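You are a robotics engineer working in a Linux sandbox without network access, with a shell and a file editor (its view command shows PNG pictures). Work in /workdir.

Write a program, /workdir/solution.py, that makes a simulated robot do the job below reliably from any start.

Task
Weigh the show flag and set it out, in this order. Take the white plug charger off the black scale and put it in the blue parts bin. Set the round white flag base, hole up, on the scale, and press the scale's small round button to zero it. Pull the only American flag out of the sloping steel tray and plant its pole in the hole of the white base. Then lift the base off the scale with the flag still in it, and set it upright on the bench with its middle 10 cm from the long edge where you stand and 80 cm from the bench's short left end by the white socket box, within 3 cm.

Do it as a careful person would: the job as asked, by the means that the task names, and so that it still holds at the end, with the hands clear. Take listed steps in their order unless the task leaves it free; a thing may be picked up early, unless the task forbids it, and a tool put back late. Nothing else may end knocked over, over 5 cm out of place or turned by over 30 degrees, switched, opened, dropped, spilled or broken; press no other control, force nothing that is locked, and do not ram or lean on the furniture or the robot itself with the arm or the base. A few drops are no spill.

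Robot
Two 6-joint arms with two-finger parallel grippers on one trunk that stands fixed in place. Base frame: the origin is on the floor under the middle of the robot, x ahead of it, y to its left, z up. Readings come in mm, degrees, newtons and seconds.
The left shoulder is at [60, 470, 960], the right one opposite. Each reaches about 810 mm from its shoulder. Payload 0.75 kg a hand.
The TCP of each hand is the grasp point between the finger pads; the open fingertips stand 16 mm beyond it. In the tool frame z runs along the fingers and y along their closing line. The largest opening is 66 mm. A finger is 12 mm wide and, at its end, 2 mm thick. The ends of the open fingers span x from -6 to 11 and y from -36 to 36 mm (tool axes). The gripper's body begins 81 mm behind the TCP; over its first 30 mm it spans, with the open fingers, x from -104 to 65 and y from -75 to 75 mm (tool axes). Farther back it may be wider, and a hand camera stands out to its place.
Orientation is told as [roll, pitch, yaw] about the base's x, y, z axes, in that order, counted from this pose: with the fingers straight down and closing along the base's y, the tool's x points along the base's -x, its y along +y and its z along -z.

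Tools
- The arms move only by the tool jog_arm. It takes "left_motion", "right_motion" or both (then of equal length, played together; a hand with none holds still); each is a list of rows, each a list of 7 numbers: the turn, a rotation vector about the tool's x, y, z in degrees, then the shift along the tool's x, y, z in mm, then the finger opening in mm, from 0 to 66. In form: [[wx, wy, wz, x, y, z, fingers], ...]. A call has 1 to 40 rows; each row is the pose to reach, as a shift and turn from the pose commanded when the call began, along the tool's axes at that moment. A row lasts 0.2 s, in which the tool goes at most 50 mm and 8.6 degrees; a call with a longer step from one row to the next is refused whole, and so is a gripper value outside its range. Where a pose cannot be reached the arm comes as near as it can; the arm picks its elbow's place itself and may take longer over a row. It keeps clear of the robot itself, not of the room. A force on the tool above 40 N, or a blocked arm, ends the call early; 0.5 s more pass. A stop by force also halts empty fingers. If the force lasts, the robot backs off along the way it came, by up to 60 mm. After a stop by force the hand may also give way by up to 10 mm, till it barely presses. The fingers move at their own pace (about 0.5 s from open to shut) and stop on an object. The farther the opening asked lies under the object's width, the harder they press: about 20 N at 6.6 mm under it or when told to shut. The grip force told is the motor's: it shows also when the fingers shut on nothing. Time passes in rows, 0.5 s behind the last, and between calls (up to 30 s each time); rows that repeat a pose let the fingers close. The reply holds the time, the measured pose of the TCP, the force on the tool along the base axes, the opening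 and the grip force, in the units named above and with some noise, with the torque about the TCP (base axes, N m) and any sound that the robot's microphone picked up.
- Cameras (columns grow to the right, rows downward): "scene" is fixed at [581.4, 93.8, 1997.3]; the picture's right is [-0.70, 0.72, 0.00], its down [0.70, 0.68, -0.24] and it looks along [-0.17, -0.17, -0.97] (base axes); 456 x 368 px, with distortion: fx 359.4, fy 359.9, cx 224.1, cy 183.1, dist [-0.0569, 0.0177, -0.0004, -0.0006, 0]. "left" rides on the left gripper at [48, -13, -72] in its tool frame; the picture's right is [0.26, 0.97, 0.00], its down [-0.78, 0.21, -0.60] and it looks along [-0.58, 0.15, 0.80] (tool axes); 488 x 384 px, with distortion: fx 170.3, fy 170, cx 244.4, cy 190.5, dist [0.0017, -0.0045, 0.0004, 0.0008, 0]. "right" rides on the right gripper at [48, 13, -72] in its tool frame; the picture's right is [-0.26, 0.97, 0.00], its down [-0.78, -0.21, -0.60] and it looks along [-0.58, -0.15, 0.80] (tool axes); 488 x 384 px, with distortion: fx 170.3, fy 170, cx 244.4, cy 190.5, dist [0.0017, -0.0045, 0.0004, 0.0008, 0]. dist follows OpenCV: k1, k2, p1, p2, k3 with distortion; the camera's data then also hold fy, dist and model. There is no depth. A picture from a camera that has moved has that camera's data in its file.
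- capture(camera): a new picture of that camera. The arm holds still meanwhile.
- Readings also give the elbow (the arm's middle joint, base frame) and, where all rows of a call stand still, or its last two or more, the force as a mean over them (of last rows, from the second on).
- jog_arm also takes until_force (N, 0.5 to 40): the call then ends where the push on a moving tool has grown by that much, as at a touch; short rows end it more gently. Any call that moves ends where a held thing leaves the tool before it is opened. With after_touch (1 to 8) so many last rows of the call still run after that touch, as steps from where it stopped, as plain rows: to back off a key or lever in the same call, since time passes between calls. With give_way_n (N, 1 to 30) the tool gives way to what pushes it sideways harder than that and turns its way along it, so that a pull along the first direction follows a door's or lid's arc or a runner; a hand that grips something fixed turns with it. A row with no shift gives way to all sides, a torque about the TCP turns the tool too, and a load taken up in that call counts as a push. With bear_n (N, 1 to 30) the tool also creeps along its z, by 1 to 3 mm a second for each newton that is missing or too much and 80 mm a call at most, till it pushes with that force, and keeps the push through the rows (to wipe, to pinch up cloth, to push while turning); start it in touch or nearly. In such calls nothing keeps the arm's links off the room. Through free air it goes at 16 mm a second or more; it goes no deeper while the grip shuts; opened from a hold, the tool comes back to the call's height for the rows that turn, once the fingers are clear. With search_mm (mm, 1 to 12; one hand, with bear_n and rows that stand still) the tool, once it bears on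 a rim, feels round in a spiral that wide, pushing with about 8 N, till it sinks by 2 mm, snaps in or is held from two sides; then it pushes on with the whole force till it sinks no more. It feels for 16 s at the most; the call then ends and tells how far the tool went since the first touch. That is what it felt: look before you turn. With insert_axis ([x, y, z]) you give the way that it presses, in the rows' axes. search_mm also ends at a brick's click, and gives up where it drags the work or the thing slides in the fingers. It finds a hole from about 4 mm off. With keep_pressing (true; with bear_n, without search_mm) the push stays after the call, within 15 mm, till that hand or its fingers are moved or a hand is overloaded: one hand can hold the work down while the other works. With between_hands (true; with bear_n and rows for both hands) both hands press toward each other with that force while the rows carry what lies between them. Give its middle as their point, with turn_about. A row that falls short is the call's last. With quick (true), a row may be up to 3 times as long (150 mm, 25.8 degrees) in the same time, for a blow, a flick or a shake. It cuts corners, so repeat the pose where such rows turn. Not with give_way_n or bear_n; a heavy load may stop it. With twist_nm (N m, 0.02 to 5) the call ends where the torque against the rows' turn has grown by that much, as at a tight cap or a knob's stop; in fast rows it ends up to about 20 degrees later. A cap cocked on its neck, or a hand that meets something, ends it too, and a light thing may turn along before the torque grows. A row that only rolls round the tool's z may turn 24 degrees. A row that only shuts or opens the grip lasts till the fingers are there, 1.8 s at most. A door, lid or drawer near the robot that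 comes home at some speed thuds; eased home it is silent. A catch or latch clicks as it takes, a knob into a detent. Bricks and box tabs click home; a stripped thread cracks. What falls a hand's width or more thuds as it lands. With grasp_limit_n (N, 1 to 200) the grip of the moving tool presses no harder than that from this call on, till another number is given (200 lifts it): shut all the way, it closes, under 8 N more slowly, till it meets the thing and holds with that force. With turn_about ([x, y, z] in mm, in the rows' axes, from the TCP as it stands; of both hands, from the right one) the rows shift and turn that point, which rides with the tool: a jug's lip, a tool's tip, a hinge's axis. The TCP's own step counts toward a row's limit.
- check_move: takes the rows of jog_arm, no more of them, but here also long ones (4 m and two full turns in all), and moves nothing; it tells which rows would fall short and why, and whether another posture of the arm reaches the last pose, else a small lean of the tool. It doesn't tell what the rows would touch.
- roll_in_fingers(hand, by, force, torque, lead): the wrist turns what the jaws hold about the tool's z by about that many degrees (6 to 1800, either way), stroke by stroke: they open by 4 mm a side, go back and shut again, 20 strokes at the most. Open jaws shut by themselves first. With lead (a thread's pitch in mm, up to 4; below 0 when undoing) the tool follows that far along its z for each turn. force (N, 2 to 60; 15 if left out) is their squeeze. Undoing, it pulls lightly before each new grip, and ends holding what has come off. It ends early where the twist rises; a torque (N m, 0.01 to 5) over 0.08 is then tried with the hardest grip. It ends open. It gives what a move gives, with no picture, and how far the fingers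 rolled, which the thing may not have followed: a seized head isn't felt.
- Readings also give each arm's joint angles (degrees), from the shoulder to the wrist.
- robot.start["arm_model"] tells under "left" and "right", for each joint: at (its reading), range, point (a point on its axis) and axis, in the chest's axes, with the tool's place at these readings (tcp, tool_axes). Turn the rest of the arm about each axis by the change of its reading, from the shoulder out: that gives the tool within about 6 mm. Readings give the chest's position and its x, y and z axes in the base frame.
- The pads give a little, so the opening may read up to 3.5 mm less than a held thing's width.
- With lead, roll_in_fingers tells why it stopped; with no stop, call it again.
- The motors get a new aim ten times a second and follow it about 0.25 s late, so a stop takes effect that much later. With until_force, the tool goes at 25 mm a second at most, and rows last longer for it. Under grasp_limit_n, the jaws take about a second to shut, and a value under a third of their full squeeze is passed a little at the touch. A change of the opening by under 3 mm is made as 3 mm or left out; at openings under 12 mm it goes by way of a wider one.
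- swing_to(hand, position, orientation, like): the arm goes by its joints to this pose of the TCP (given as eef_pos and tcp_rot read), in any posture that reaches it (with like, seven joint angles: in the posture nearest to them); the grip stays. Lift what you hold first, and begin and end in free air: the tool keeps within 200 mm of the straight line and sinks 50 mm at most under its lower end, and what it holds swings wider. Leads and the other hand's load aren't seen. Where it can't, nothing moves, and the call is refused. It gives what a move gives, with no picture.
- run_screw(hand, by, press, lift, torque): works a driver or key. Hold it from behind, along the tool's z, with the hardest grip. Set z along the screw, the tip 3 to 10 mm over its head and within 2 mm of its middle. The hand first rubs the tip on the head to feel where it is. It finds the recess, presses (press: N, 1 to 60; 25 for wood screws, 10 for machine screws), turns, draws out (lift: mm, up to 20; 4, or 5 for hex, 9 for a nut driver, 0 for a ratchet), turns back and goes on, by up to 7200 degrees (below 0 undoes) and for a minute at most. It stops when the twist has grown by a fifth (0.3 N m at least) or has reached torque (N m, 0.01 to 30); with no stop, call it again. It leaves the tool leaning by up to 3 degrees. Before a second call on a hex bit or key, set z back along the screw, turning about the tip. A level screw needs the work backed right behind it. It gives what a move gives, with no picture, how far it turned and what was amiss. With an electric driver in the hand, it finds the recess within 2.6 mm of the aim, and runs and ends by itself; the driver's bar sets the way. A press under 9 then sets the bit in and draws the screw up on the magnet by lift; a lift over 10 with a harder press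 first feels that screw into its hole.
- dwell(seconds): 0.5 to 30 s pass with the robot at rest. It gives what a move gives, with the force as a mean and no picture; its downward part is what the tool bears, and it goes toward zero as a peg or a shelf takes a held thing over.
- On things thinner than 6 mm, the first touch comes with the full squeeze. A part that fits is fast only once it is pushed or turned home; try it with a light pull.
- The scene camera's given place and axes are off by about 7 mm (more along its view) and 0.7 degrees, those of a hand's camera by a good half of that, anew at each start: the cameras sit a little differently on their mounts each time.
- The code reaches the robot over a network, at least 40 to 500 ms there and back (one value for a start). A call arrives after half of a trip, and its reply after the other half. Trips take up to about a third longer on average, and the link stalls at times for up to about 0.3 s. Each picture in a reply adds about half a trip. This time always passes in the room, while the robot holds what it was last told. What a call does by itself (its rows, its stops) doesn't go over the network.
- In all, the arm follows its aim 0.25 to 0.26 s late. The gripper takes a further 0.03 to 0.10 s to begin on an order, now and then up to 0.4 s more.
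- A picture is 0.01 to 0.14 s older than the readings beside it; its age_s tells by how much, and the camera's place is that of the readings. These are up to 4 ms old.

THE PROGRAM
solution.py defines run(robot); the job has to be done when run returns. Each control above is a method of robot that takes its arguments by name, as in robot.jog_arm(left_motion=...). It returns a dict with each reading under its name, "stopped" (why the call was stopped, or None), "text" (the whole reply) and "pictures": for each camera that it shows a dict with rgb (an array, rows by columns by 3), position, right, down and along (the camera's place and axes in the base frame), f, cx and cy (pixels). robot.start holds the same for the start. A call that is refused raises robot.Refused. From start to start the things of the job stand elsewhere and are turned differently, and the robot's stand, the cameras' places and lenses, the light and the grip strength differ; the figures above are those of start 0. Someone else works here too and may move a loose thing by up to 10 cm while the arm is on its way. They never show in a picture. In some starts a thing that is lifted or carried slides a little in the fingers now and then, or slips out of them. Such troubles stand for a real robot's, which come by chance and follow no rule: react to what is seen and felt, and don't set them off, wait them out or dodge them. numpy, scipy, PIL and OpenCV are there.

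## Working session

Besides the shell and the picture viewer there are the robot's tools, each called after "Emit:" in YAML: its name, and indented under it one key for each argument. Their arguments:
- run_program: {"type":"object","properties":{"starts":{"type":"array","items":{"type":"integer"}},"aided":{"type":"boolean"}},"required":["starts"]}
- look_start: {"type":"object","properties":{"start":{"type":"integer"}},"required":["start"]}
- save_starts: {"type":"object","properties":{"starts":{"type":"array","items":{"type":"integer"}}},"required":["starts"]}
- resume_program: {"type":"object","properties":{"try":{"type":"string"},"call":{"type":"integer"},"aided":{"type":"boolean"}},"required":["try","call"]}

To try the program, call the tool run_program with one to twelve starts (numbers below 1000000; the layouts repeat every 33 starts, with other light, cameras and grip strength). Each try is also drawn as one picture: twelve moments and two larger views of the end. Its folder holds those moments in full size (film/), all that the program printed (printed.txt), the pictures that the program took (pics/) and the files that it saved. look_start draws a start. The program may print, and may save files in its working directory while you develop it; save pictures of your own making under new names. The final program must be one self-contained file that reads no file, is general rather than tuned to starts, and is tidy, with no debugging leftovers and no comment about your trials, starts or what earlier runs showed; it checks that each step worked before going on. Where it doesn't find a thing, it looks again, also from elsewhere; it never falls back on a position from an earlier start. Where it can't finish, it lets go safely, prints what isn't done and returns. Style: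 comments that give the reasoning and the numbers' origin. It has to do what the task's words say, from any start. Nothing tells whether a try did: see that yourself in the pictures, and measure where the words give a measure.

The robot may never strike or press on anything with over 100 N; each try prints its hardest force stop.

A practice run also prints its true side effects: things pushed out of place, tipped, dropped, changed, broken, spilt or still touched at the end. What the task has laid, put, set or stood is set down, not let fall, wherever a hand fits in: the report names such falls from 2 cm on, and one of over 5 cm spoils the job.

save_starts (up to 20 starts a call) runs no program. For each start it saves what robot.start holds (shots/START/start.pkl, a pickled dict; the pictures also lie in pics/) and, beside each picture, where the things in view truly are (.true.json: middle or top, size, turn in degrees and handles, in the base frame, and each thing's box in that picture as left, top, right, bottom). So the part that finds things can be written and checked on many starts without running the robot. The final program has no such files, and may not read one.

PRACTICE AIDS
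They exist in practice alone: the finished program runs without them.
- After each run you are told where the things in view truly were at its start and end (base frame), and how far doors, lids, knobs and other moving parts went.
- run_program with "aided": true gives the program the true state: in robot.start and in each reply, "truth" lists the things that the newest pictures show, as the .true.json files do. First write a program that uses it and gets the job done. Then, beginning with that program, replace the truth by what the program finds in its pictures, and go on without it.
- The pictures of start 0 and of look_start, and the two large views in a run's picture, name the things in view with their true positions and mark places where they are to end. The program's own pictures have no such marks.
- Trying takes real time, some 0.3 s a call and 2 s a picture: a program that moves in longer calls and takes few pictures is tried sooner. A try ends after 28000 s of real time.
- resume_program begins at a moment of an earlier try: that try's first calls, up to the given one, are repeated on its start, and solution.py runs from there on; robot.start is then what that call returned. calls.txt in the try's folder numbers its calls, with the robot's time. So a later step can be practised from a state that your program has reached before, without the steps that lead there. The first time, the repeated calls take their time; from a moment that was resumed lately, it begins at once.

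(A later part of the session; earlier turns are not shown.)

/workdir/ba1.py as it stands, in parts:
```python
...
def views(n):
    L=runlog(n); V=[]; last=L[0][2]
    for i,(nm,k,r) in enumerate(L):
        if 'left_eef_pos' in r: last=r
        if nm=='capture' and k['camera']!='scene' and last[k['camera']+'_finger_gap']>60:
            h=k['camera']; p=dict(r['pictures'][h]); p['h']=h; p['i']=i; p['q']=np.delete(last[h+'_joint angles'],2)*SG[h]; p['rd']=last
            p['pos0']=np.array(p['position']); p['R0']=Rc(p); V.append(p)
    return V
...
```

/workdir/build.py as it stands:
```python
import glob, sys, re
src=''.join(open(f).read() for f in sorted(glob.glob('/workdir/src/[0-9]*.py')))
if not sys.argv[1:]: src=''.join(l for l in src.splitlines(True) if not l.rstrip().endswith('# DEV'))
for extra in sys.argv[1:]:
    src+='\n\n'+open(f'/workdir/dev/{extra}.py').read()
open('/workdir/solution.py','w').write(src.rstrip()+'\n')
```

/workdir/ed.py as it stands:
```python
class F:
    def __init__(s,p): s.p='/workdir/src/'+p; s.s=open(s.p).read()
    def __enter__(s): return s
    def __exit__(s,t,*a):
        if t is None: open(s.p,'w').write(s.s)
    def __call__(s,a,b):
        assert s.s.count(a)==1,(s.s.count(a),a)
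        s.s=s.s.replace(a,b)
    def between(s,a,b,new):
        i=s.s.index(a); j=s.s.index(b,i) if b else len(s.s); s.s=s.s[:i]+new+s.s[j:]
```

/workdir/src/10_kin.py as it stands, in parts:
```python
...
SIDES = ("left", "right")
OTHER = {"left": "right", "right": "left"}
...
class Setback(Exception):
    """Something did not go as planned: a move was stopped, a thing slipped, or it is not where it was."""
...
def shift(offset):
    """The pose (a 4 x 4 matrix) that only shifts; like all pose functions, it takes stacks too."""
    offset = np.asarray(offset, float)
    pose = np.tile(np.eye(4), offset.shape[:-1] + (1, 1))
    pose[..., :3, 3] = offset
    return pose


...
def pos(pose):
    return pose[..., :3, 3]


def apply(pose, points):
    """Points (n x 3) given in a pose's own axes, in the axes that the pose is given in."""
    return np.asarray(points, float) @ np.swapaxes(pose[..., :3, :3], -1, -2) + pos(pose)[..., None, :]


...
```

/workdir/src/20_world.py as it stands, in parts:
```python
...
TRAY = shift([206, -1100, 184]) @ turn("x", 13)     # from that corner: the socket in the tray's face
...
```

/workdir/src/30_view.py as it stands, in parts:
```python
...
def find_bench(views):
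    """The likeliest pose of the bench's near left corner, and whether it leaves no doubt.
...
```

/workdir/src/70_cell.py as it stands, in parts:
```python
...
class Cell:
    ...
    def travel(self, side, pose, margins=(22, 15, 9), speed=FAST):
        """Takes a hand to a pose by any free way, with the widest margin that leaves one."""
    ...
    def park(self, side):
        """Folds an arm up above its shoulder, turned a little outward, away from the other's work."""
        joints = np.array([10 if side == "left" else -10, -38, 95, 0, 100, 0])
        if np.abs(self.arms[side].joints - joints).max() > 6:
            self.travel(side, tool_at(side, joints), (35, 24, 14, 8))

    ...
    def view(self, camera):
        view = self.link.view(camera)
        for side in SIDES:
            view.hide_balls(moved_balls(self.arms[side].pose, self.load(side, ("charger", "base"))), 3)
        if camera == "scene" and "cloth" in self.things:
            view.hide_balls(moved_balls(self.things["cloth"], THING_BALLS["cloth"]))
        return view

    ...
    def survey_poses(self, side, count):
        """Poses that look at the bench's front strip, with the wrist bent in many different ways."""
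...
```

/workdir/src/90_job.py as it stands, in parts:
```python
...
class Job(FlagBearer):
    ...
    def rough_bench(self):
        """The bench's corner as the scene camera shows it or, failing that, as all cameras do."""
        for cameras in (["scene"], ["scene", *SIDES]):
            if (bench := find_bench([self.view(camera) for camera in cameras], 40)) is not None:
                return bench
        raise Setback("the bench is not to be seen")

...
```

```bash
cd /workdir && export OMP_NUM_THREADS=1 && python - <<'E'
from ed import F
with F('30_view.py') as r:
    r('    return shift(corner + blur), lead\n','    return shift(corner + blur), lead > 200     # clutter gives a wrong place a lead of 100 or so\n')
    r('''    ridge = np.nan_to_num(np.clip((light - np.maximum(np.roll(light, 3, 2), np.roll(light, -3, 2))) / 0.15, 0, 1)).max(0)
''','''    ridge = light - np.maximum(np.roll(light, 3, 2), np.roll(light, -3, 2))
    ridge = np.nan_to_num(np.clip(ridge / 0.15, 0, 1)).max(0)
''')
    r('''    rim = apply(TRAY, np.c_[xs, np.interp(xs, [-237, -146, 66], [108, 151, 86]), 0 * xs]) + blur
''','''    rim = apply(TRAY, np.c_[xs, np.interp(xs, [-237, -146, 66], [108, 151, 86]), 0 * xs]) + blur
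''')
with F('70_cell.py') as r:
    r('''        self.bench = None
''','')
    r('''        self.rng = np.random.default_rng(0)

    def varied''','''        self.rng = np.random.default_rng(0)
        self.bench, _ = find_bench([self.view("scene")])    # even a doubtful place will do to draw the arms back

    def varied''')
with F('80_move.py') as r:
    r('if not self.held[side] and self.bench is not None:','if not self.held[side]:')
with F('90_job.py') as r:
    r.between('    def rough_bench(self):','        for side in ("right", "left"):','''    def rough_bench(self):
        """The bench's corner as the scene camera shows it past the parked arms or, in doubt, as all cameras do."""
        for side in SIDES:
            self.park(side)
        for cameras in (["scene"], ["scene", *SIDES]):
            bench, certain = find_bench([self.view(camera) for camera in cameras])
            if certain:
                return bench
        raise Setback("the bench is not to be seen")

    def survey(self):
        """Finds the bench and the things on it, and calibrates the arms on the way."""
        self.things, views = {}, []
        self.bench = self.rough_bench()
''')
    r('''        if self.bench is not None:
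            for side in SIDES:
                self.park(side)
''','''        for side in SIDES:
            self.park(side)
''')
    r('''        self.bench = self.rough_bench()     # calibrated, the scene camera has it to 15 mm
''','''        print('rough', pos(self.bench)[:2], end=' ')  # DEV
        self.bench = self.rough_bench()     # calibrated, the scene camera has it to 15 mm
        print(pos(self.bench)[:2], end=' ')  # DEV
''')
    r('''        self.bench = bench
        middle''','''        self.bench = bench
        print(pos(self.bench)[:2])  # DEV
        middle''')
E
grep -n "bench is\|find_bench" src/*; sed -n 1,50p src/90_job.py; cat tfeas.py | head -40
```

```text
src/30_view.py:119:def find_bench(views):
src/70_cell.py:38:        self.bench, _ = find_bench([self.view("scene")])    # even a doubtful place will do to draw the arms back
src/80_move.py:99:        """Free spots, each at the cost of going on from there with the better arm; the bench is preferred."""
src/90_job.py:13:            bench, certain = find_bench([self.view(camera) for camera in cameras])
src/90_job.py:16:        raise Setback("the bench is not to be seen")
src/90_job.py:40:        if bench is None:
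# ---------------------------------------------------------------------------------------------
# The job
# ---------------------------------------------------------------------------------------------

class Job(FlagBearer):
    """The steps of the task. Each can be begun again after a setback, and ends with a check."""

    def rough_bench(self):
        """The bench's corner as the scene camera shows it past the parked arms or, in doubt, as all cameras do."""
        for side in SIDES:
            self.park(side)
        for cameras in (["scene"], ["scene", *SIDES]):
            bench, certain = find_bench([self.view(camera) for camera in cameras])
            if certain:
                return bench
        raise Setback("the bench is not to be seen")

    def survey(self):
        """Finds the bench and the things on it, and calibrates the arms on the way."""
        self.things, views = {}, []
        self.bench = self.rough_bench()
        for side in ("right", "left"):
            self.park(OTHER[side])
            for pose in self.survey_poses(side, 10):
                self.travel(side, pose, (50, 35, 20))
                views.append(self.view(side))
        self.park("left")
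        views.append(self.view("scene"))
        if self.link.calibration.solve(views, self.bench) > 1.5:
            self.link.calibration = Calibration()
            raise Setback("the pictures do not agree with each other")
        print('rough', pos(self.bench)[:2], end=' ')  # DEV
        self.bench = self.rough_bench()     # calibrated, the scene camera has it to 15 mm
        print(pos(self.bench)[:2], end=' ')  # DEV
        # The goal is measured from the bench's left end, which shows well only from high above.
        corner = [self.look_at(["left"], pos(self.bench @ shift([x, 0, 0])), 330, (0, 10, 20, 30), 400)
                  for x in (60, 330)]
        self.park("left")
        bench = trim_bench(views + corner, self.bench)
        if bench is None:
            raise Setback("the bench's edges are not to be seen")
        self.bench = bench
        print(pos(self.bench)[:2])  # DEV
        middle = pos(self.bench @ shift([220, -640, 0]))
        for name in APPEARANCES:
            if not self.search(name, views, middle, [220, 360]):
                self.things = {}
                raise Setback(f"the {name} is not to be seen")
        self.socket = self.bench @ TRAY @ shift(-SOCKET_DEPTH * UP) @ turn("z", -151)
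        self.note_flag(self.socket)
from toff import *
import time
base_job=job_at('031_start30',59)
def sim_bring(job,way,dest):
    out=[]
    for hop in range(4):
        plan=job.plan_transfer(way,dest)
        if False:
            side,tool,pull=job.plan_drag(way); job.relocate(way.names[0],shift(pull)@job.things[way.names[0]]); out.append('DRAG %s %s t%.0f'%(side[0],pull[:2].round(),np.degrees(np.arccos(-tool[2,2])))); continue
        side,chosen,place=plan
        guises=job.things[way.names[0]]@way.guises
        ct=job.site_strain(side,chosen,guises,30,True)[:,0]+way.penalties
        cs=job.setting_costs(side,chosen,place)[:,0]; P=place.poses[np.argmin(cs)]
        g=guises[np.argmin(ct)]; old=job.things[way.names[0]]
        for n in way.names: job.things[n]=P@inverse(g)@job.things[n]
        out.append('%s%.0f+%.0f%s'%(side[0],ct.min(),cs.min(),'' if place.final else '*' if P[2,3]<800 else '^'))
        if place.final: return ' '.join(out)
    raise Setback('loop')
def moved(job,name,rng,scale_ok):
    for _ in range(200):
        a=rng.uniform(0,360); d=rng.uniform(40,100); P=shift([d*np.cos(np.radians(a)),d*np.sin(np.radians(a)),0])@job.things[name]
        q=pos(inverse(job.bench)@P)
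        if name=='charger':
            if (np.abs(apply(inverse(job.things['scale']),[pos(P)])[0,:2]-[18,0])<[65,58]).all(): return P
        elif q[0]>45 and job.crowding(P[None],(name,))[0]<np.exp(-8/20): return P
    return job.things[name]
def trial(s,seed):
    rng=np.random.default_rng(seed*100+s); job=base_job; o=layout(s); off=shift([*rng.normal(0,5,2),0]) if seed else np.eye(4)
    o={k:off@v for k,v in o.items()}
    job.bench=o.pop('bench'); fl=o.pop('flag'); job.things=o; job.note_flag(fl); job.setbacks=0; job.daring=0
    if seed>1:
        for n in ('charger','base'): job.things[n]=moved(job,n,rng,True)
    res=[]
    try:
        res.append(sim_bring(job,charger_handling(),job.bin_places())); del job.things['charger']
        res.append(sim_bring(job,base_handling(False),job.pan_places()))
        pl=[job.planting_strain(sd,job.things['base']@pole_grips(LOW_GRIP)).min() for sd in ('right','left')]
        res.append('plant %.0f/%.0f'%tuple(pl))
        if not np.isfinite(pl).any(): raise Setback('plant')
        job.note_flag(raised(shift(pos(job.things['base'])),7)@turn('z',rng.uniform(0,360)))
```

```bash
cd /workdir && python - <<'E'
from ed import F
with F('90_job.py') as r:
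    r('''            self.park(OTHER[side])
            for pose in self.survey_poses(side, 10):
                self.travel(side, pose, (50, 35, 20))
                views.append(self.view(side))
        self.park("left")
''','''            for pose in self.survey_poses(side, 10):
                self.travel(side, pose, (50, 35, 20))
                views.append(self.view(side))
            self.park(side)
''')
E
python build.py state log && python -c "import solution"
```

```text
(no output)
```

Emit:
run_program:
  starts: [1000,171,100,131,300,301,302,303,304,305,306,307]
  aided: true

```text
start 1000: the program ran to its end; ended at 564 s after 241 calls; force stops 0; side effects: none; picture: runs/052_start1000/film.png
truly, at the start (base frame, mm): plug charger middle [581.0, 120.0, 820.0], turned 90.0 degrees; parts bin middle [493.0, 292.0, 822.0], turned -85.0 degrees; flag desk stand middle [605.0, -131.0, 806.0], turned -21.0 degrees; kitchen scale pan top [609.0, 100.0, 808.0], turned -90.0 degrees; kitchen scale tare button middle [505.0, 45.0, 809.0], slid to -0.0 (shut 0.0, open 2.0); small american flag middle [539.0, -380.0, 1082.0], turned -57.0 degrees; white stand's hole top [605.0, -131.0, 797.0], turned -21.0 degrees; demo bench top [710.0, 60.0, 790.0], turned 90.0 degrees; flag cloth middle [500.0, -428.0, 1110.0], its own corners [[541.0, -386.0, 1093.0], [463.0, -461.0, 1035.0], [428.0, -397.0, 1094.0], [540.0, -410.0, 1191.0]], 41% lying open; degreaser spray middle [410.0, 650.0, 925.0], turned -70.0 degrees; sponge bowl middle [410.0, 475.0, 815.0], turned 90.0 degrees; bolt middle [492.0, 307.0, 803.0], turned 5.0 degrees
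truly, at the end (base frame, mm): plug charger middle [497.0, 298.0, 816.0], turned 102.0 degrees; parts bin middle [493.0, 292.0, 822.0], turned -85.0 degrees; flag desk stand middle [429.0, -56.0, 806.0], turned -7.0 degrees; kitchen scale pan top [609.0, 100.0, 808.0], turned -90.0 degrees; kitchen scale tare button middle [505.0, 45.0, 809.0], slid to -0.0 (shut 0.0, open 2.0); small american flag middle [434.0, -52.0, 937.0], turned 68.0 degrees; white stand's hole top [429.0, -56.0, 797.0], turned -7.0 degrees; demo bench top [710.0, 60.0, 790.0], turned 90.0 degrees; degreaser spray middle [410.0, 650.0, 925.0], turned -70.0 degrees; sponge bowl middle [410.0, 475.0, 815.0], turned 90.0 degrees
truly, parts that move: kitchen scale tare button slides from 0 (shut) to 2 (open) mm: -0 at the start, -0 to 1.6 on the way, -0 at the end; degreaser spray trigger turns from 0 (shut) to 20 (open) degrees: -0 at the start, -0 to -0 on the way, -0 at the end; turntable plate turns from 0 (shut) to 360 (open) degrees: 0.3 at the start, 0.3 to 0.3 on the way, 0.3 at the end
rough [332.72 749.34] [339.15 751.74] [338.15 747.74]
== [65] survey
white 1901
== [85] charger_to_bin
== [128] base_to_scale
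   [137] heard: click
zero 0.9161584
== [142] zero_scale
 pull 0 pull 6 pull 12 pull 19 pull 25   foot 1 1.5   foot 1 -0.1
   sight base [ 0.39 -0.76] foot [-0.15  0.1 ] rise 1.1 hi -1.7 dist 154 cross -80  0.8 0.0/0.9>0.9
   sight base [ 0.09 -0.09] foot [0.16 0.2 ] rise -0.1 hi -1.6 dist 154 cross -80  -0.9 -0.1/-4.4>-7.7  0.6 0.2/-19.3>-23.3
   deep 1 [array([-1.38,  1.16, 22.65]), array([-1.26,  0.31, 23.18])]
== [215] plant_flag
goal miss [-3.56 -2.31 -0.  ]
== [239] set_out
The job is done.
calls 241 pics 65 cpu 22

start 171: the program ran to its end; ended at 432 s after 191 calls; force stops 0; side effects: none; picture: runs/052_start171/film.png
truly, at the start (base frame, mm): plug charger middle [520.0, 20.0, 820.0], turned 90.0 degrees; parts bin middle [469.0, 232.0, 822.0], turned 89.0 degrees; flag desk stand middle [572.0, -218.0, 806.0], turned -22.0 degrees; kitchen scale pan top [548.0, 0.0, 808.0], turned -90.0 degrees; kitchen scale tare button middle [444.0, -55.0, 809.0], slid to -0.0 (shut 0.0, open 2.0); small american flag middle [539.0, -480.0, 1082.0], turned -57.0 degrees; white stand's hole top [572.0, -218.0, 797.0], turned -22.0 degrees; demo bench top [710.0, -40.0, 790.0], turned 90.0 degrees; degreaser spray trigger middle [397.0, 584.0, 1015.0], turned to -0.0 degrees (shut 0.0, open 20.0); degreaser spray middle [410.0, 550.0, 925.0], turned -70.0 degrees; sponge bowl middle [410.0, 375.0, 815.0], turned 90.0 degrees; flag cloth middle [500.0, -528.0, 1110.0], its own corners [[541.0, -486.0, 1093.0], [463.0, -561.0, 1035.0], [428.0, -497.0, 1094.0], [540.0, -510.0, 1191.0]], 41% lying open; display turntable plug middle [605.0, 579.0, 880.0], turned 0.0 degrees; washer middle [444.0, 254.0, 795.0], turned 179.0 degrees
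truly, at the end (base frame, mm): plug charger middle [467.0, 244.0, 809.0], turned 97.0 degrees; parts bin middle [469.0, 232.0, 822.0], turned 89.0 degrees; flag desk stand middle [438.0, -150.0, 806.0], turned -20.0 degrees; kitchen scale pan top [548.0, 0.0, 808.0], turned -90.0 degrees; kitchen scale tare button middle [444.0, -55.0, 809.0], slid to -0.0 (shut 0.0, open 2.0); small american flag middle [441.0, -156.0, 937.0], turned 8.0 degrees; white stand's hole top [438.0, -150.0, 797.0], turned -20.0 degrees; demo bench top [710.0, -40.0, 790.0], turned 90.0 degrees; degreaser spray middle [410.0, 550.0, 925.0], turned -70.0 degrees; flag cloth middle [452.0, -204.0, 969.0], its own corners [[445.0, -156.0, 949.0], [471.0, -253.0, 896.0], [388.0, -238.0, 939.0], [447.0, -162.0, 1050.0]], 49% lying open
truly, parts that move: kitchen scale tare button slides from 0 (shut) to 2 (open) mm: -0 at the start, -0 to 2 on the way, -0 at the end; degreaser spray trigger turns from 0 (shut) to 20 (open) degrees: -0 at the start, -0 to -0 on the way, -0 at the end; turntable plate turns from 0 (shut) to 360 (open) degrees: 0.3 at the start, 0.3 to 0.3 on the way, 0.3 at the end
rough [347.08 648.06] [333.74 641.43] [335.74 642.43]
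== [65] survey
white 1872
== [87] charger_to_bin
== [112] base_to_scale
   [120] heard: click
zero 0.26495543
zero 0.9253241
== [128] zero_scale
 pull -0 pull 7 pull 15 pull 22 pull 29   foot 1 1.6   foot 1 -1.4
   sight base [3.45 0.09] foot [0.06 0.35] rise 0.0 hi 0.1 dist 174 cross 90  0.3 0.4/-4.1>-7.5  0.1 0.7/-20.7>-24.1
   deep 2 [array([-0.53, -0.69, 24.53]), array([ 0.4 , -0.61, 23.84])]
== [171] plant_flag
goal miss [0.53 3.04 0.  ]
== [188] set_out
The job is done.
calls 191 pics 59 cpu 16

start 100: the program ran to its end; ended at 450 s after 196 calls; force stops 0; side effects: none; picture: runs/052_start100/film.png
truly, at the start (base frame, mm): plug charger middle [480.0, 86.0, 820.0], turned 90.0 degrees; parts bin middle [430.0, 216.0, 822.0], turned -90.0 degrees; flag desk stand middle [555.0, -126.0, 806.0], turned -102.0 degrees; kitchen scale pan top [508.0, 66.0, 808.0], turned -90.0 degrees; kitchen scale tare button middle [404.0, 11.0, 809.0], slid to -0.0 (shut 0.0, open 2.0); small american flag middle [539.0, -480.0, 1082.0], turned -57.0 degrees; white stand's hole top [555.0, -126.0, 797.0], turned -102.0 degrees; demo bench top [710.0, -40.0, 790.0], turned 90.0 degrees; degreaser spray trigger middle [397.0, 584.0, 1015.0], turned to -0.0 degrees (shut 0.0, open 20.0); degreaser spray middle [410.0, 550.0, 925.0], turned -70.0 degrees; sponge bowl middle [410.0, 375.0, 815.0], turned 90.0 degrees; flag cloth middle [500.0, -528.0, 1110.0], its own corners [[541.0, -486.0, 1093.0], [463.0, -561.0, 1035.0], [428.0, -497.0, 1094.0], [540.0, -510.0, 1191.0]], 41% lying open; display turntable plug middle [605.0, 579.0, 880.0], turned 0.0 degrees; bolt middle [430.0, 231.0, 803.0], turned 0.0 degrees
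truly, at the end (base frame, mm): plug charger middle [436.0, 222.0, 816.0], turned 88.0 degrees; parts bin middle [430.0, 216.0, 822.0], turned -90.0 degrees; flag desk stand middle [438.0, -152.0, 806.0], turned -108.0 degrees; kitchen scale pan top [508.0, 66.0, 808.0], turned -90.0 degrees; kitchen scale tare button middle [404.0, 11.0, 809.0], slid to -0.0 (shut 0.0, open 2.0); small american flag middle [441.0, -158.0, 937.0], turned 12.0 degrees; white stand's hole top [438.0, -152.0, 797.0], turned -108.0 degrees; demo bench top [710.0, -40.0, 790.0], turned 90.0 degrees; degreaser spray middle [410.0, 550.0, 925.0], turned -70.0 degrees; flag cloth middle [455.0, -205.0, 969.0], its own corners [[445.0, -158.0, 949.0], [475.0, -253.0, 896.0], [392.0, -242.0, 940.0], [447.0, -163.0, 1050.0]], 47% lying open
truly, parts that move: kitchen scale tare button slides from 0 (shut) to 2 (open) mm: -0 at the start, -0 to 2 on the way, -0 at the end; degreaser spray trigger turns from 0 (shut) to 20 (open) degrees: -0 at the start, -0 to -0 on the way, -0 at the end; turntable plate turns from 0 (shut) to 360 (open) degrees: 0.3 at the start, 0.3 to 0.3 on the way, 0.3 at the end
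rough [351.39 638.96] [338.28 638.32] [335.28 642.32]
== [65] survey
white 1940
== [85] charger_to_bin
== [109] base_to_scale
   [120] heard: click
zero 0.9318697
== [125] zero_scale
 pull -0 pull 6 pull 12 pull 19 pull 25   foot 1 -0.4   foot 1 1.1
   sight base [ 3.49 -1.53] foot [1.11 0.52] rise -0.4 hi -0.0 dist 155 cross 93  0.5 -0.1/-0.5>-5.2  -0.0 0.4/-21.5>-23.1
   deep 1 [array([-0.3 , -0.87, 23.89]), array([ 0.87, -0.71, 23.37])]
== [175] plant_flag
goal miss [2.19 2.7  0.  ]
== [193] set_out
The job is done.
calls 196 pics 58 cpu 17

start 131: the program ran to its end; ended at 585 s after 266 calls; force stops 0; side effects: none; picture: runs/052_start131/film.png
truly, at the start (base frame, mm): plug charger middle [480.0, 155.0, 820.0], turned 90.0 degrees; parts bin middle [432.0, 307.0, 822.0], turned 87.0 degrees; flag desk stand middle [478.0, -119.0, 806.0], turned 21.0 degrees; kitchen scale pan top [508.0, 135.0, 808.0], turned -90.0 degrees; kitchen scale tare button middle [404.0, 80.0, 809.0], slid to -0.0 (shut 0.0, open 2.0); small american flag middle [539.0, -380.0, 1082.0], turned -57.0 degrees; white stand's hole top [478.0, -119.0, 797.0], turned 21.0 degrees; demo bench top [710.0, 60.0, 790.0], turned 90.0 degrees; degreaser spray middle [410.0, 650.0, 925.0], turned -70.0 degrees; flag cloth middle [500.0, -428.0, 1110.0], its own corners [[541.0, -386.0, 1093.0], [463.0, -461.0, 1035.0], [428.0, -397.0, 1094.0], [540.0, -410.0, 1191.0]], 41% lying open; sponge bowl middle [410.0, 475.0, 815.0], turned 90.0 degrees; washer middle [408.0, 330.0, 795.0], turned 177.0 degrees; nut middle [453.0, 328.0, 798.0], turned 177.0 degrees
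truly, at the end (base frame, mm): plug charger middle [433.0, 321.0, 809.0], turned 94.0 degrees; parts bin middle [432.0, 307.0, 822.0], turned 87.0 degrees; flag desk stand middle [431.0, -56.0, 806.0], turned 79.0 degrees; kitchen scale pan top [508.0, 135.0, 808.0], turned -90.0 degrees; kitchen scale tare button middle [404.0, 80.0, 809.0], slid to -0.0 (shut 0.0, open 2.0); small american flag middle [435.0, -61.0, 937.0], turned 41.0 degrees; white stand's hole top [431.0, -56.0, 797.0], turned 79.0 degrees; demo bench top [710.0, 60.0, 790.0], turned 90.0 degrees; degreaser spray trigger middle [397.0, 684.0, 1015.0], turned to -0.0 degrees (shut 0.0, open 20.0); degreaser spray middle [410.0, 650.0, 925.0], turned -70.0 degrees; sponge bowl middle [410.0, 475.0, 815.0], turned 90.0 degrees
truly, parts that move: kitchen scale tare button slides from 0 (shut) to 2 (open) mm: -0 at the start, -0 to 2 on the way, -0 at the end; degreaser spray trigger turns from 0 (shut) to 20 (open) degrees: -0 at the start, -0 to -0 on the way, -0 at the end; turntable plate turns from 0 (shut) to 360 (open) degrees: 0.3 at the start, 0.3 to 0.3 on the way, 0.3 at the end
rough [339.45 729.47] [332.36 745.66] [332.36 748.66]
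== [66] survey
   look_for charger
Setback: the charger has been moved.
   look_for charger
Setback: the fingers shut to 46 mm, not on the charger.
   look_for charger
Setback: the fingers shut to 46 mm, not on the charger.
   look_for charger
Setback: the charger has been moved.
white 1641
== [146] charger_to_bin
== [166] base_to_scale
   [175] heard: click
zero 0.92673856
== [180] zero_scale
 pull -0 pull 7 pull 13 pull 21 pull 30   foot 1 1.1   foot 1 -1.4
   sight base [-0.51  1.17] foot [-1.31  0.34] rise 0.8 hi 0.3 dist 173 cross 96  0.4 -0.8/0.9>0.9
   sight base [ 0.01 -0.06] foot [-0.39 -0.43] rise 0.0 hi 0.0 dist 173 cross 93  0.0 0.0/-1.1>-6.7  -0.5 -0.4/-21.7>-23.0
   deep 1 [array([-1.29, -2.28, 23.93]), array([ 0.31, -1.82, 22.36])]
== [237] plant_flag
   look_for base
goal miss [ 1.4 -1.9  0. ]
== [263] set_out
The job is done.
calls 266 pics 79 cpu 23

start 300: the program ran to its end; ended at 531 s after 230 calls; force stops 0; side effects: none; picture: runs/052_start300/film.png
truly, at the start (base frame, mm): plug charger middle [480.0, 198.0, 820.0], turned 90.0 degrees; parts bin middle [419.0, 328.0, 822.0], turned -92.0 degrees; flag desk stand middle [586.0, -91.0, 806.0], turned 7.0 degrees; kitchen scale pan top [508.0, 178.0, 808.0], turned -90.0 degrees; kitchen scale tare button middle [404.0, 123.0, 809.0], slid to -0.0 (shut 0.0, open 2.0); small american flag middle [539.0, -380.0, 1082.0], turned -57.0 degrees; white stand's hole top [586.0, -91.0, 797.0], turned 7.0 degrees; demo bench top [710.0, 60.0, 790.0], turned 90.0 degrees; flag cloth middle [500.0, -428.0, 1110.0], its own corners [[541.0, -386.0, 1093.0], [463.0, -461.0, 1035.0], [428.0, -397.0, 1094.0], [540.0, -410.0, 1191.0]], 41% lying open; locating pin middle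 [524.0, -518.0, 951.0], turned 90.0 degrees; locating pin middle [524.0, -534.0, 947.0], turned 90.0 degrees; locating pin middle [524.0, -550.0, 943.0], turned 90.0 degrees; locating pin middle [524.0, -566.0, 939.0], turned 90.0 degrees; degreaser spray middle [410.0, 650.0, 925.0], turned -70.0 degrees; locating pin middle [524.0, -582.0, 934.0], turned 90.0 degrees; sponge bowl middle [410.0, 475.0, 815.0], turned 90.0 degrees
truly, at the end (base frame, mm): plug charger middle [421.0, 337.0, 816.0], turned 86.0 degrees; parts bin middle [419.0, 328.0, 822.0], turned -92.0 degrees; flag desk stand middle [437.0, -58.0, 806.0], turned -8.0 degrees; kitchen scale pan top [508.0, 178.0, 808.0], turned -90.0 degrees; kitchen scale tare button middle [404.0, 123.0, 809.0], slid to -0.0 (shut 0.0, open 2.0); small american flag middle [441.0, -63.0, 937.0], turned 114.0 degrees; white stand's hole top [437.0, -58.0, 797.0], turned -8.0 degrees; demo bench top [710.0, 60.0, 790.0], turned 90.0 degrees; degreaser spray middle [410.0, 650.0, 925.0], turned -70.0 degrees; sponge bowl middle [410.0, 475.0, 815.0], turned 90.0 degrees
truly, parts that move: kitchen scale tare button slides from 0 (shut) to 2 (open) mm: -0 at the start, -0 to 2 on the way, -0 at the end; degreaser spray trigger turns from 0 (shut) to 20 (open) degrees: -0 at the start, -0 to -0 on the way, -0 at the end; turntable plate turns from 0 (shut) to 360 (open) degrees: 0.3 at the start, 0.3 to 0.3 on the way, 0.3 at the end
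rough [348.4 739.9] [332.86 751.  ] [333.86 749.  ]
== [65] survey
white 2204
== [87] charger_to_bin
== [127] base_to_scale
   [136] heard: click
zero 0.9176524
== [141] zero_scale
 pull -0 pull 8 pull 15 pull 22 pull 29   foot 1 0.4   foot 1 -0.1
   sight base [-0.94 -0.19] foot [-1.2   0.54] rise 2.1 hi -1.1 dist 177 cross -81  0.9 -0.6/-2.5>-6.0  -0.4 0.0/-20.3>-23.3
   deep 1 [array([-2.31,  2.27, 22.68]), array([-2.42,  2.58, 22.26])]
== [208] plant_flag
goal miss [ 2.88 -2.01  0.  ]
== [227] set_out
The job is done.
calls 230 pics 63 cpu 23

start 301: the program ran to its end; ended at 416 s after 197 calls; force stops 0; side effects: none; picture: runs/052_start301/film.png
truly, at the start (base frame, mm): plug charger middle [485.0, 70.0, 820.0], turned 90.0 degrees; parts bin middle [476.0, 236.0, 822.0], turned -46.0 degrees; flag desk stand middle [512.0, -181.0, 806.0], turned 139.0 degrees; kitchen scale pan top [513.0, 50.0, 808.0], turned -90.0 degrees; kitchen scale tare button middle [409.0, -5.0, 809.0], slid to -0.0 (shut 0.0, open 2.0); small american flag middle [589.0, -430.0, 1082.0], turned -57.0 degrees; white stand's hole top [512.0, -181.0, 797.0], turned 139.0 degrees; demo bench top [760.0, 10.0, 790.0], turned 90.0 degrees; degreaser spray middle [460.0, 600.0, 925.0], turned -70.0 degrees; sponge bowl middle [460.0, 425.0, 815.0], turned 90.0 degrees; flag cloth middle [550.0, -478.0, 1110.0], its own corners [[591.0, -436.0, 1093.0], [513.0, -511.0, 1035.0], [478.0, -447.0, 1094.0], [590.0, -460.0, 1191.0]], 41% lying open
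truly, at the end (base frame, mm): plug charger middle [477.0, 244.0, 815.0], turned 120.0 degrees; parts bin middle [476.0, 236.0, 822.0], turned -46.0 degrees; flag desk stand middle [484.0, -104.0, 806.0], turned 169.0 degrees; kitchen scale pan top [513.0, 50.0, 808.0], turned -90.0 degrees; kitchen scale tare button middle [409.0, -5.0, 809.0], slid to -0.0 (shut 0.0, open 2.0); small american flag middle [488.0, -110.0, 937.0], turned -9.0 degrees; white stand's hole top [484.0, -104.0, 797.0], turned 169.0 degrees; demo bench top [760.0, 10.0, 790.0], turned 90.0 degrees; degreaser spray middle [460.0, 600.0, 925.0], turned -70.0 degrees
truly, parts that move: kitchen scale tare button slides from 0 (shut) to 2 (open) mm: -0 at the start, -0 to 2 on the way, -0 at the end; degreaser spray trigger turns from 0 (shut) to 20 (open) degrees: -0 at the start, -0 to -0 on the way, -0 at the end; turntable plate turns from 0 (shut) to 360 (open) degrees: 0.3 at the start, 0.3 to 0.3 on the way, 0.3 at the end
rough [378.57 673.35] [382.19 699.04] [382.19 700.04]
== [61] survey
white 1682
== [84] charger_to_bin
== [107] base_to_scale
   [116] heard: click
zero 0.9499112
== [121] zero_scale
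 pull -0 pull 3 pull 9 pull 14 pull 21 pull 26   foot 1 -0.0   foot 1 -1.0
   sight base [2.9  1.98] foot [ 1.14 -0.14] rise 2.5 hi -2.5 dist 175 cross 80  -0.1 1.1/0.8>0.8
   sight base [0.79 0.49] foot [ 0.01 -0.49] rise -0.5 hi -2.1 dist 175 cross 79  0.2 -1.2/-4.3>-12.3  -0.9 0.1/-18.5>-22.9
   deep 0 [array([-0.08,  0.91, 20.43]), array([ 0.53, -0.4 , 23.  ])]
== [174] plant_flag
goal miss [0.53 1.01 0.  ]
== [194] set_out
The job is done.
calls 197 pics 60 cpu 17

start 302: the program ran to its end; ended at 371 s after 94 calls; force stops 0; side effects: none; picture: runs/052_start302/film.png
truly, at the start (base frame, mm): plug charger middle [559.0, 120.0, 820.0], turned 90.0 degrees; parts bin middle [465.0, 300.0, 822.0], turned -103.0 degrees; flag desk stand middle [493.0, -82.0, 806.0], turned 43.0 degrees; kitchen scale pan top [587.0, 100.0, 808.0], turned -90.0 degrees; kitchen scale tare button middle [483.0, 45.0, 809.0], slid to -0.0 (shut 0.0, open 2.0); small american flag middle [539.0, -380.0, 1082.0], turned -57.0 degrees; white stand's hole top [493.0, -82.0, 797.0], turned 43.0 degrees; demo bench top [710.0, 60.0, 790.0], turned 90.0 degrees; flag cloth middle [500.0, -428.0, 1110.0], its own corners [[541.0, -386.0, 1093.0], [463.0, -461.0, 1035.0], [428.0, -397.0, 1094.0], [540.0, -410.0, 1191.0]], 41% lying open; locating pin middle [524.0, -518.0, 951.0], turned 90.0 degrees; locating pin middle [524.0, -534.0, 947.0], turned 90.0 degrees; locating pin middle [524.0, -550.0, 943.0], turned 90.0 degrees; locating pin middle [524.0, -566.0, 939.0], turned 90.0 degrees; degreaser spray middle [410.0, 650.0, 925.0], turned -70.0 degrees; locating pin middle [524.0, -582.0, 934.0], turned 90.0 degrees; sponge bowl middle [410.0,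 475.0, 815.0], turned 90.0 degrees
truly, at the end (base frame, mm): plug charger middle [650.0, 84.0, 820.0], turned 87.0 degrees; parts bin middle [465.0, 300.0, 822.0], turned -103.0 degrees; flag desk stand middle [493.0, -82.0, 806.0], turned 43.0 degrees; kitchen scale pan top [587.0, 100.0, 808.0], turned -90.0 degrees; kitchen scale tare button middle [483.0, 45.0, 809.0], slid to -0.0 (shut 0.0, open 2.0); small american flag middle [539.0, -380.0, 1082.0], turned -57.0 degrees; white stand's hole top [493.0, -82.0, 797.0], turned 43.0 degrees; demo bench top [710.0, 60.0, 790.0], turned 90.0 degrees; flag cloth middle [500.0, -428.0, 1110.0], its own corners [[541.0, -386.0, 1093.0], [463.0, -461.0, 1035.0], [428.0, -397.0, 1094.0], [540.0, -410.0, 1191.0]], 41% lying open; degreaser spray middle [410.0, 650.0, 925.0], turned -70.0 degrees; sponge bowl middle [410.0, 475.0, 815.0], turned 90.0 degrees
truly, parts that move: kitchen scale tare button slides from 0 (shut) to 2 (open) mm: -0 at the start, -0 to -0 on the way, -0 at the end; degreaser spray trigger turns from 0 (shut) to 20 (open) degrees: -0 at the start, -0 to -0 on the way, -0 at the end; turntable plate turns from 0 (shut) to 360 (open) degrees: 0.3 at the start, 0.3 to 0.3 on the way, 0.3 at the end
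rough [337.86 750.49] [334.42 745.11] [335.42 747.11]
== [69] survey
   look_for charger
Setback: the charger has been moved.
Setback: no arm can move the charger from where it is.
Setback: no arm can move the charger from where it is.
Setback: no arm can move the charger from where it is.
Setback: no arm can move the charger from where it is.
Setback: no arm can move the charger from where it is.
Not done: putting the charger into the bin; setting the base on the scale; zeroing the scale; planting the flag in the base; setting the base with the flag at its place on the bench.
calls 94 pics 36 cpu 101

start 303: the program ran to its end; ended at 466 s after 215 calls; force stops 0; side effects: none; picture: runs/052_start303/film.png
truly, at the start (base frame, mm): plug charger middle [520.0, 20.0, 820.0], turned 90.0 degrees; parts bin middle [469.0, 232.0, 822.0], turned 89.0 degrees; flag desk stand middle [572.0, -218.0, 806.0], turned -22.0 degrees; kitchen scale pan top [548.0, 0.0, 808.0], turned -90.0 degrees; kitchen scale tare button middle [444.0, -55.0, 809.0], slid to -0.0 (shut 0.0, open 2.0); small american flag middle [539.0, -480.0, 1082.0], turned -57.0 degrees; white stand's hole top [572.0, -218.0, 797.0], turned -22.0 degrees; demo bench top [710.0, -40.0, 790.0], turned 90.0 degrees; degreaser spray middle [410.0, 550.0, 925.0], turned -70.0 degrees; sponge bowl middle [410.0, 375.0, 815.0], turned 90.0 degrees; flag cloth middle [500.0, -528.0, 1110.0], its own corners [[541.0, -486.0, 1093.0], [463.0, -561.0, 1035.0], [428.0, -497.0, 1094.0], [540.0, -510.0, 1191.0]], 41% lying open; display turntable plug middle [605.0, 579.0, 880.0], turned 0.0 degrees; washer middle [444.0, 254.0, 795.0], turned 179.0 degrees
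truly, at the end (base frame, mm): plug charger middle [467.0, 246.0, 811.0], turned 89.0 degrees; parts bin middle [469.0, 232.0, 822.0], turned 89.0 degrees; flag desk stand middle [438.0, -152.0, 806.0], turned -29.0 degrees; kitchen scale pan top [548.0, 0.0, 808.0], turned -90.0 degrees; kitchen scale tare button middle [444.0, -55.0, 809.0], slid to -0.0 (shut 0.0, open 2.0); small american flag middle [440.0, -158.0, 937.0], turned 11.0 degrees; white stand's hole top [438.0, -152.0, 797.0], turned -29.0 degrees; demo bench top [710.0, -40.0, 790.0], turned 90.0 degrees; degreaser spray middle [410.0, 550.0, 925.0], turned -70.0 degrees; flag cloth middle [453.0, -205.0, 969.0], its own corners [[444.0, -157.0, 949.0], [473.0, -253.0, 896.0], [390.0, -242.0, 939.0], [445.0, -163.0, 1051.0]], 48% lying open
truly, parts that move: kitchen scale tare button slides from 0 (shut) to 2 (open) mm: -0 at the start, -0 to 0.9 on the way, -0 at the end; degreaser spray trigger turns from 0 (shut) to 20 (open) degrees: -0 at the start, -0 to -0 on the way, -0 at the end; turntable plate turns from 0 (shut) to 360 (open) degrees: 0.3 at the start, 0.3 to 0.3 on the way, 0.3 at the end
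rough [354.93 650.25] [337.76 641.78] [335.76 641.78]
== [64] survey
white 1983
== [84] charger_to_bin
   [99] STOP stopped in row 10 (right hand): the held thing left the tool; the commanded pose is now the measured one
Setback: right arm: stopped in row 10 (right hand): the held thing left the tool; the commanded pose is now the measured one.
   look_for base
== [127] base_to_scale
   [134] heard: click
zero 0.9476156
== [139] zero_scale
 pull 0 pull 8 pull 17 pull 25   foot 1 1.6   foot 1 -3.0
   sight base [ 1.05 -1.41] foot [1.5  0.39] rise 0.1 hi -0.5 dist 175 cross 92  0.3 0.4/-0.5>-0.6
   sight base [1.95 0.81] foot [ 0.02 -0.19] rise 0.2 hi -0.6 dist 174 cross 92  0.8 -0.7/-1.2>-5.1  0.5 0.6/-20.3>-24.5
   deep 1 [array([-0.45, -1.36, 23.56]), array([-0.13, -1.44, 23.51])]
== [195] plant_flag
goal miss [0.55 2.8  0.  ]
== [212] set_out
The job is done.
calls 215 pics 66 cpu 16

start 304: the program ran to its end; ended at 480 s after 209 calls; force stops 0; side effects: none; picture: runs/052_start304/film.png
truly, at the start (base frame, mm): plug charger middle [480.0, 83.0, 820.0], turned 90.0 degrees; parts bin middle [430.0, 213.0, 822.0], turned -90.0 degrees; flag desk stand middle [415.0, -110.0, 806.0], turned -30.0 degrees; kitchen scale pan top [508.0, 63.0, 808.0], turned -90.0 degrees; kitchen scale tare button middle [404.0, 8.0, 809.0], slid to -0.0 (shut 0.0, open 2.0); small american flag middle [539.0, -480.0, 1082.0], turned -57.0 degrees; white stand's hole top [415.0, -110.0, 797.0], turned -30.0 degrees; demo bench top [710.0, -40.0, 790.0], turned 90.0 degrees; degreaser spray trigger middle [397.0, 585.0, 1015.0], turned to -0.0 degrees (shut 0.0, open 20.0); degreaser spray middle [410.0, 550.0, 925.0], turned -70.0 degrees; sponge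 bowl middle [410.0, 375.0, 815.0], turned 90.0 degrees; flag cloth middle [500.0, -527.0, 1110.0], its own corners [[542.0, -486.0, 1093.0], [463.0, -561.0, 1035.0], [428.0, -497.0, 1094.0], [540.0, -510.0, 1191.0]], 41% lying open; display turntable plug middle [605.0, 579.0, 880.0], turned 0.0 degrees; bolt middle [430.0, 228.0, 803.0], turned 0.0 degrees
truly, at the end (base frame, mm): plug charger middle [433.0, 221.0, 816.0], turned 92.0 degrees; parts bin middle [430.0, 213.0, 822.0], turned -90.0 degrees; flag desk stand middle [447.0, -159.0, 806.0], turned -30.0 degrees; kitchen scale pan top [508.0, 63.0, 808.0], turned -90.0 degrees; kitchen scale tare button middle [404.0, 8.0, 809.0], slid to -0.0 (shut 0.0, open 2.0); small american flag middle [452.0, -158.0, 937.0], turned 27.0 degrees; white stand's hole top [447.0, -159.0, 797.0], turned -30.0 degrees; demo bench top [710.0, -40.0, 790.0], turned 90.0 degrees
truly, parts that move: kitchen scale tare button slides from 0 (shut) to 2 (open) mm: -0 at the start, -0 to 2 on the way, -0 at the end; degreaser spray trigger turns from 0 (shut) to 20 (open) degrees: -0 at the start, -0 to -0 on the way, -0 at the end; turntable plate turns from 0 (shut) to 360 (open) degrees: 0.3 at the start, 0.3 to 0.3 on the way, 0.3 at the end
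rough [326.91 645.95] [336.06 646.56] [337.06 644.56]
== [67] survey
white 2174
== [88] charger_to_bin
   look_for base
Setback: the base has been moved.
== [124] base_to_scale
   [137] heard: click
zero 0.89720356
== [142] zero_scale
 pull -0 pull 6 pull 12 pull 19 pull 25 pull 31   foot 1 0.1   foot 1 -0.9
   sight base [2.25 4.71] foot [-0.52 -0.56] rise 1.1 hi -1.0 dist 169 cross 88  -0.3 -0.7/-3.9>-10.8  -0.7 -0.8/-18.5>-23.9
   deep 2 [array([ 1.2 ,  1.75, 22.49]), array([ 0.93,  1.13, 25.08])]
== [190] plant_flag
goal miss [ 9.59 -2.08  0.  ]
== [207] set_out
The job is done.
calls 209 pics 63 cpu 18

start 305: the program ran to its end; ended at 471 s after 204 calls; force stops 0; side effects: none; picture: runs/052_start305/film.png
truly, at the start (base frame, mm): plug charger middle [537.0, 120.0, 820.0], turned 90.0 degrees; parts bin middle [441.0, 298.0, 822.0], turned 130.0 degrees; flag desk stand middle [502.0, -87.0, 806.0], turned 104.0 degrees; kitchen scale pan top [565.0, 100.0, 808.0], turned -90.0 degrees; kitchen scale tare button middle [461.0, 45.0, 809.0], slid to -0.0 (shut 0.0, open 2.0); small american flag middle [539.0, -380.0, 1082.0], turned -57.0 degrees; white stand's hole top [502.0, -87.0, 797.0], turned 104.0 degrees; demo bench top [710.0, 60.0, 790.0], turned 90.0 degrees; flag cloth middle [500.0, -428.0, 1110.0], its own corners [[541.0, -386.0, 1093.0], [463.0, -461.0, 1035.0], [428.0, -397.0, 1094.0], [540.0, -410.0, 1191.0]], 41% lying open; locating pin middle [524.0, -518.0, 951.0], turned 90.0 degrees; locating pin middle [524.0, -534.0, 947.0], turned 90.0 degrees; locating pin middle [524.0, -550.0, 943.0], turned 90.0 degrees; locating pin middle [524.0, -566.0, 939.0], turned 90.0 degrees; degreaser spray middle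 [410.0, 650.0, 925.0], turned -70.0 degrees; locating pin middle [524.0, -582.0, 934.0], turned 90.0 degrees; sponge bowl middle [410.0, 475.0, 815.0], turned 90.0 degrees
truly, at the end (base frame, mm): plug charger middle [430.0, 304.0, 809.0], turned 134.0 degrees; parts bin middle [441.0, 298.0, 822.0], turned 130.0 degrees; flag desk stand middle [435.0, -58.0, 806.0], turned 80.0 degrees; kitchen scale pan top [565.0, 100.0, 808.0], turned -90.0 degrees; kitchen scale tare button middle [461.0, 45.0, 809.0], slid to -0.0 (shut 0.0, open 2.0); small american flag middle [439.0, -63.0, 937.0], turned 40.0 degrees; white stand's hole top [435.0, -58.0, 797.0], turned 80.0 degrees; demo bench top [710.0, 60.0, 790.0], turned 90.0 degrees; degreaser spray middle [410.0, 650.0, 925.0], turned -70.0 degrees; sponge bowl middle [410.0, 475.0, 815.0], turned 90.0 degrees
truly, parts that move: kitchen scale tare button slides from 0 (shut) to 2 (open) mm: -0 at the start, -0 to 2 on the way, -0 at the end; degreaser spray trigger turns from 0 (shut) to 20 (open) degrees: -0 at the start, -0 to -0 on the way, -0 at the end; turntable plate turns from 0 (shut) to 360 (open) degrees: 0.3 at the start, 0.3 to 0.3 on the way, 0.3 at the end; button slides from 0 (shut) to 2 (open) mm: -0 at the start, -0 to -0 on the way, -0 at the end
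rough [340.55 741.86] [338.08 741.86] [338.08 741.86]
== [65] survey
white 1631
== [86] charger_to_bin
== [110] base_to_scale
   [120] heard: click
zero 0.89613813
== [125] zero_scale
 pull -0 pull 7 pull 15 pull 23   foot 1 1.0   foot 1 -0.6
   sight base [-3.54  1.03] foot [0.1  0.41] rise -2.1 hi 1.5 dist 144 cross 104  -0.2 -0.6/-2.5>-5.0  -1.0 -0.4/-18.6>-22.1
   deep 1 [array([-0.31, -0.33, 24.28]), array([ 0.11, -0.41, 23.02])]
== [177] plant_flag
goal miss [-1.59 -0.16  0.  ]
== [202] set_out
The job is done.
calls 204 pics 58 cpu 17

start 306: the program ran to its end; ended at 414 s after 191 calls; force stops 0; side effects: none; picture: runs/052_start306/film.png
truly, at the start (base frame, mm): plug charger middle [572.0, -180.0, 820.0], turned 90.0 degrees; parts bin middle [494.0, -21.0, 822.0], turned -59.0 degrees; flag desk stand middle [606.0, -423.0, 806.0], turned -68.0 degrees; kitchen scale pan top [600.0, -200.0, 808.0], turned -90.0 degrees; kitchen scale tare button middle [496.0, -255.0, 809.0], slid to -0.0 (shut 0.0, open 2.0); small american flag middle [540.0, -680.0, 1082.0], turned -57.0 degrees; white stand's hole top [606.0, -423.0, 797.0], turned -68.0 degrees; demo bench top [710.0, -240.0, 790.0], turned 90.0 degrees; degreaser spray middle [410.0, 350.0, 925.0], turned -70.0 degrees; lid middle [400.0, 670.0, 818.0], turned 100.0 degrees; display turntable plug middle [605.0, 379.0, 880.0], turned 0.0 degrees
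truly, at the end (base frame, mm): plug charger middle [494.0, -14.0, 815.0], turned 111.0 degrees; parts bin middle [494.0, -21.0, 822.0], turned -59.0 degrees; flag desk stand middle [433.0, -351.0, 806.0], turned -86.0 degrees; kitchen scale pan top [600.0, -200.0, 808.0], turned -90.0 degrees; kitchen scale tare button middle [496.0, -255.0, 809.0], slid to -0.0 (shut 0.0, open 2.0); small american flag middle [437.0, -346.0, 937.0], turned 68.0 degrees; white stand's hole top [433.0, -351.0, 797.0], turned -86.0 degrees; demo bench top [710.0, -240.0, 790.0], turned 90.0 degrees; flag cloth middle [483.0, -360.0, 970.0], its own corners [[439.0, -342.0, 949.0], [533.0, -374.0, 898.0], [475.0, -433.0, 942.0], [443.0, -339.0, 1050.0]], 47% lying open
truly, parts that move: kitchen scale tare button slides from 0 (shut) to 2 (open) mm: -0 at the start, -0 to 2 on the way, -0 at the end; turntable plate turns from 0 (shut) to 360 (open) degrees: 0.4 at the start, 0.4 to 0.4 on the way, 0.4 at the end; degreaser spray trigger turns from 0 (shut) to 20 (open) degrees: -0 at the start, -0 to -0 on the way, -0 at the end; button slides from 0 (shut) to 2 (open) mm: -0 at the start, -0 to -0 on the way, -0 at the end
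rough [346.68 417.49] [331.95 443.86] [330.95 448.86]
== [61] survey
white 2285
== [84] charger_to_bin
== [103] base_to_scale
   [112] heard: click
zero 0.19609243
zero 0.9531684
== [119] zero_scale
 pull 0 pull 4 pull 9 pull 14 pull 18 pull 23 pull 28   foot 1 2.0   foot 1 0.5
   sight base [-0.49 -1.84] foot [-0.02  0.75] rise -1.7 hi 1.7 dist 239 cross 90  -0.1 -0.1/-4.5>-9.3  -0.5 0.9/-18.9>-23.1
   deep 1 [array([ 0.67, -0.11, 24.89]), array([ 1.41,  0.27, 23.29])]
== [165] plant_flag
goal miss [-0.41  2.98  0.  ]
== [188] set_out
The job is done.
calls 191 pics 59 cpu 16

start 307: the program ran to its end; ended at 614 s after 266 calls; force stops 0; side effects: none; picture: runs/052_start307/film.png
truly, at the start (base frame, mm): plug charger middle [581.0, 120.0, 820.0], turned 90.0 degrees; parts bin middle [493.0, 292.0, 822.0], turned -85.0 degrees; flag desk stand middle [605.0, -131.0, 806.0], turned -21.0 degrees; kitchen scale pan top [609.0, 100.0, 808.0], turned -90.0 degrees; kitchen scale tare button middle [505.0, 45.0, 809.0], slid to -0.0 (shut 0.0, open 2.0); small american flag middle [539.0, -380.0, 1082.0], turned -57.0 degrees; white stand's hole top [605.0, -131.0, 797.0], turned -21.0 degrees; demo bench top [710.0, 60.0, 790.0], turned 90.0 degrees; flag cloth middle [500.0, -428.0, 1110.0], its own corners [[541.0, -386.0, 1093.0], [463.0, -461.0, 1035.0], [428.0, -397.0, 1094.0], [540.0, -410.0, 1191.0]], 41% lying open; degreaser spray middle [410.0, 650.0, 925.0], turned -70.0 degrees; sponge bowl middle [410.0, 475.0, 815.0], turned 90.0 degrees; bolt middle [492.0, 307.0, 803.0], turned 5.0 degrees; nut middle [475.0, 268.0, 798.0], turned 5.0 degrees
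truly, at the end (base frame, mm): plug charger middle [498.0, 296.0, 817.0], turned 91.0 degrees; parts bin middle [493.0, 292.0, 822.0], turned -85.0 degrees; flag desk stand middle [435.0, -57.0, 806.0], turned -10.0 degrees; kitchen scale pan top [609.0, 100.0, 808.0], turned -90.0 degrees; kitchen scale tare button middle [505.0, 45.0, 809.0], slid to -0.0 (shut 0.0, open 2.0); small american flag middle [439.0, -56.0, 937.0], turned 62.0 degrees; white stand's hole top [435.0, -57.0, 797.0], turned -10.0 degrees; demo bench top [710.0, 60.0, 790.0], turned 90.0 degrees; sponge bowl middle [410.0, 475.0, 815.0], turned 90.0 degrees
truly, parts that move: kitchen scale tare button slides from 0 (shut) to 2 (open) mm: -0 at the start, -0 to 2 on the way, -0 at the end; degreaser spray trigger turns from 0 (shut) to 20 (open) degrees: -0 at the start, -0 to -0 on the way, -0 at the end; turntable plate turns from 0 (shut) to 360 (open) degrees: 0.3 at the start, 0.3 to 0.3 on the way, 0.3 at the end
rough [332.22 740.17] [339.88 748.24] [338.88 746.24]
== [67] survey
white 2042
== [87] charger_to_bin
   [119] STOP stopped in row 7 (left hand): the held thing left the tool; the commanded pose is now the measured one
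Setback: left arm: stopped in row 7 (left hand): the held thing left the tool; the commanded pose is now the measured one.
   look_for base
== [149] base_to_scale
   [157] heard: click
zero 0.41462243
zero 0.9382831
== [165] zero_scale
 pull 0 pull 10 pull 21   foot 1 4.4   foot 1 -3.8
   sight base [ 1.99 -1.21] foot [-0.42  1.05] rise 2.0 hi -1.7 dist 154 cross -75  -0.2 1.1/0.5>0.5
   sight base [ 1.28 -1.47] foot [0.09 0.31] rise 0.7 hi -1.4 dist 154 cross -75  -0.2 0.6/-3.0>-7.9  -0.1 -0.0/-14.9>-22.8
   deep 1 [array([-1.07,  1.89, 21.93]), array([-0.38,  2.28, 23.55])]
== [235] plant_flag
goal miss [ 1.45 -2.08  0.  ]
== [263] set_out
The job is done.
calls 266 pics 72 cpu 24
```

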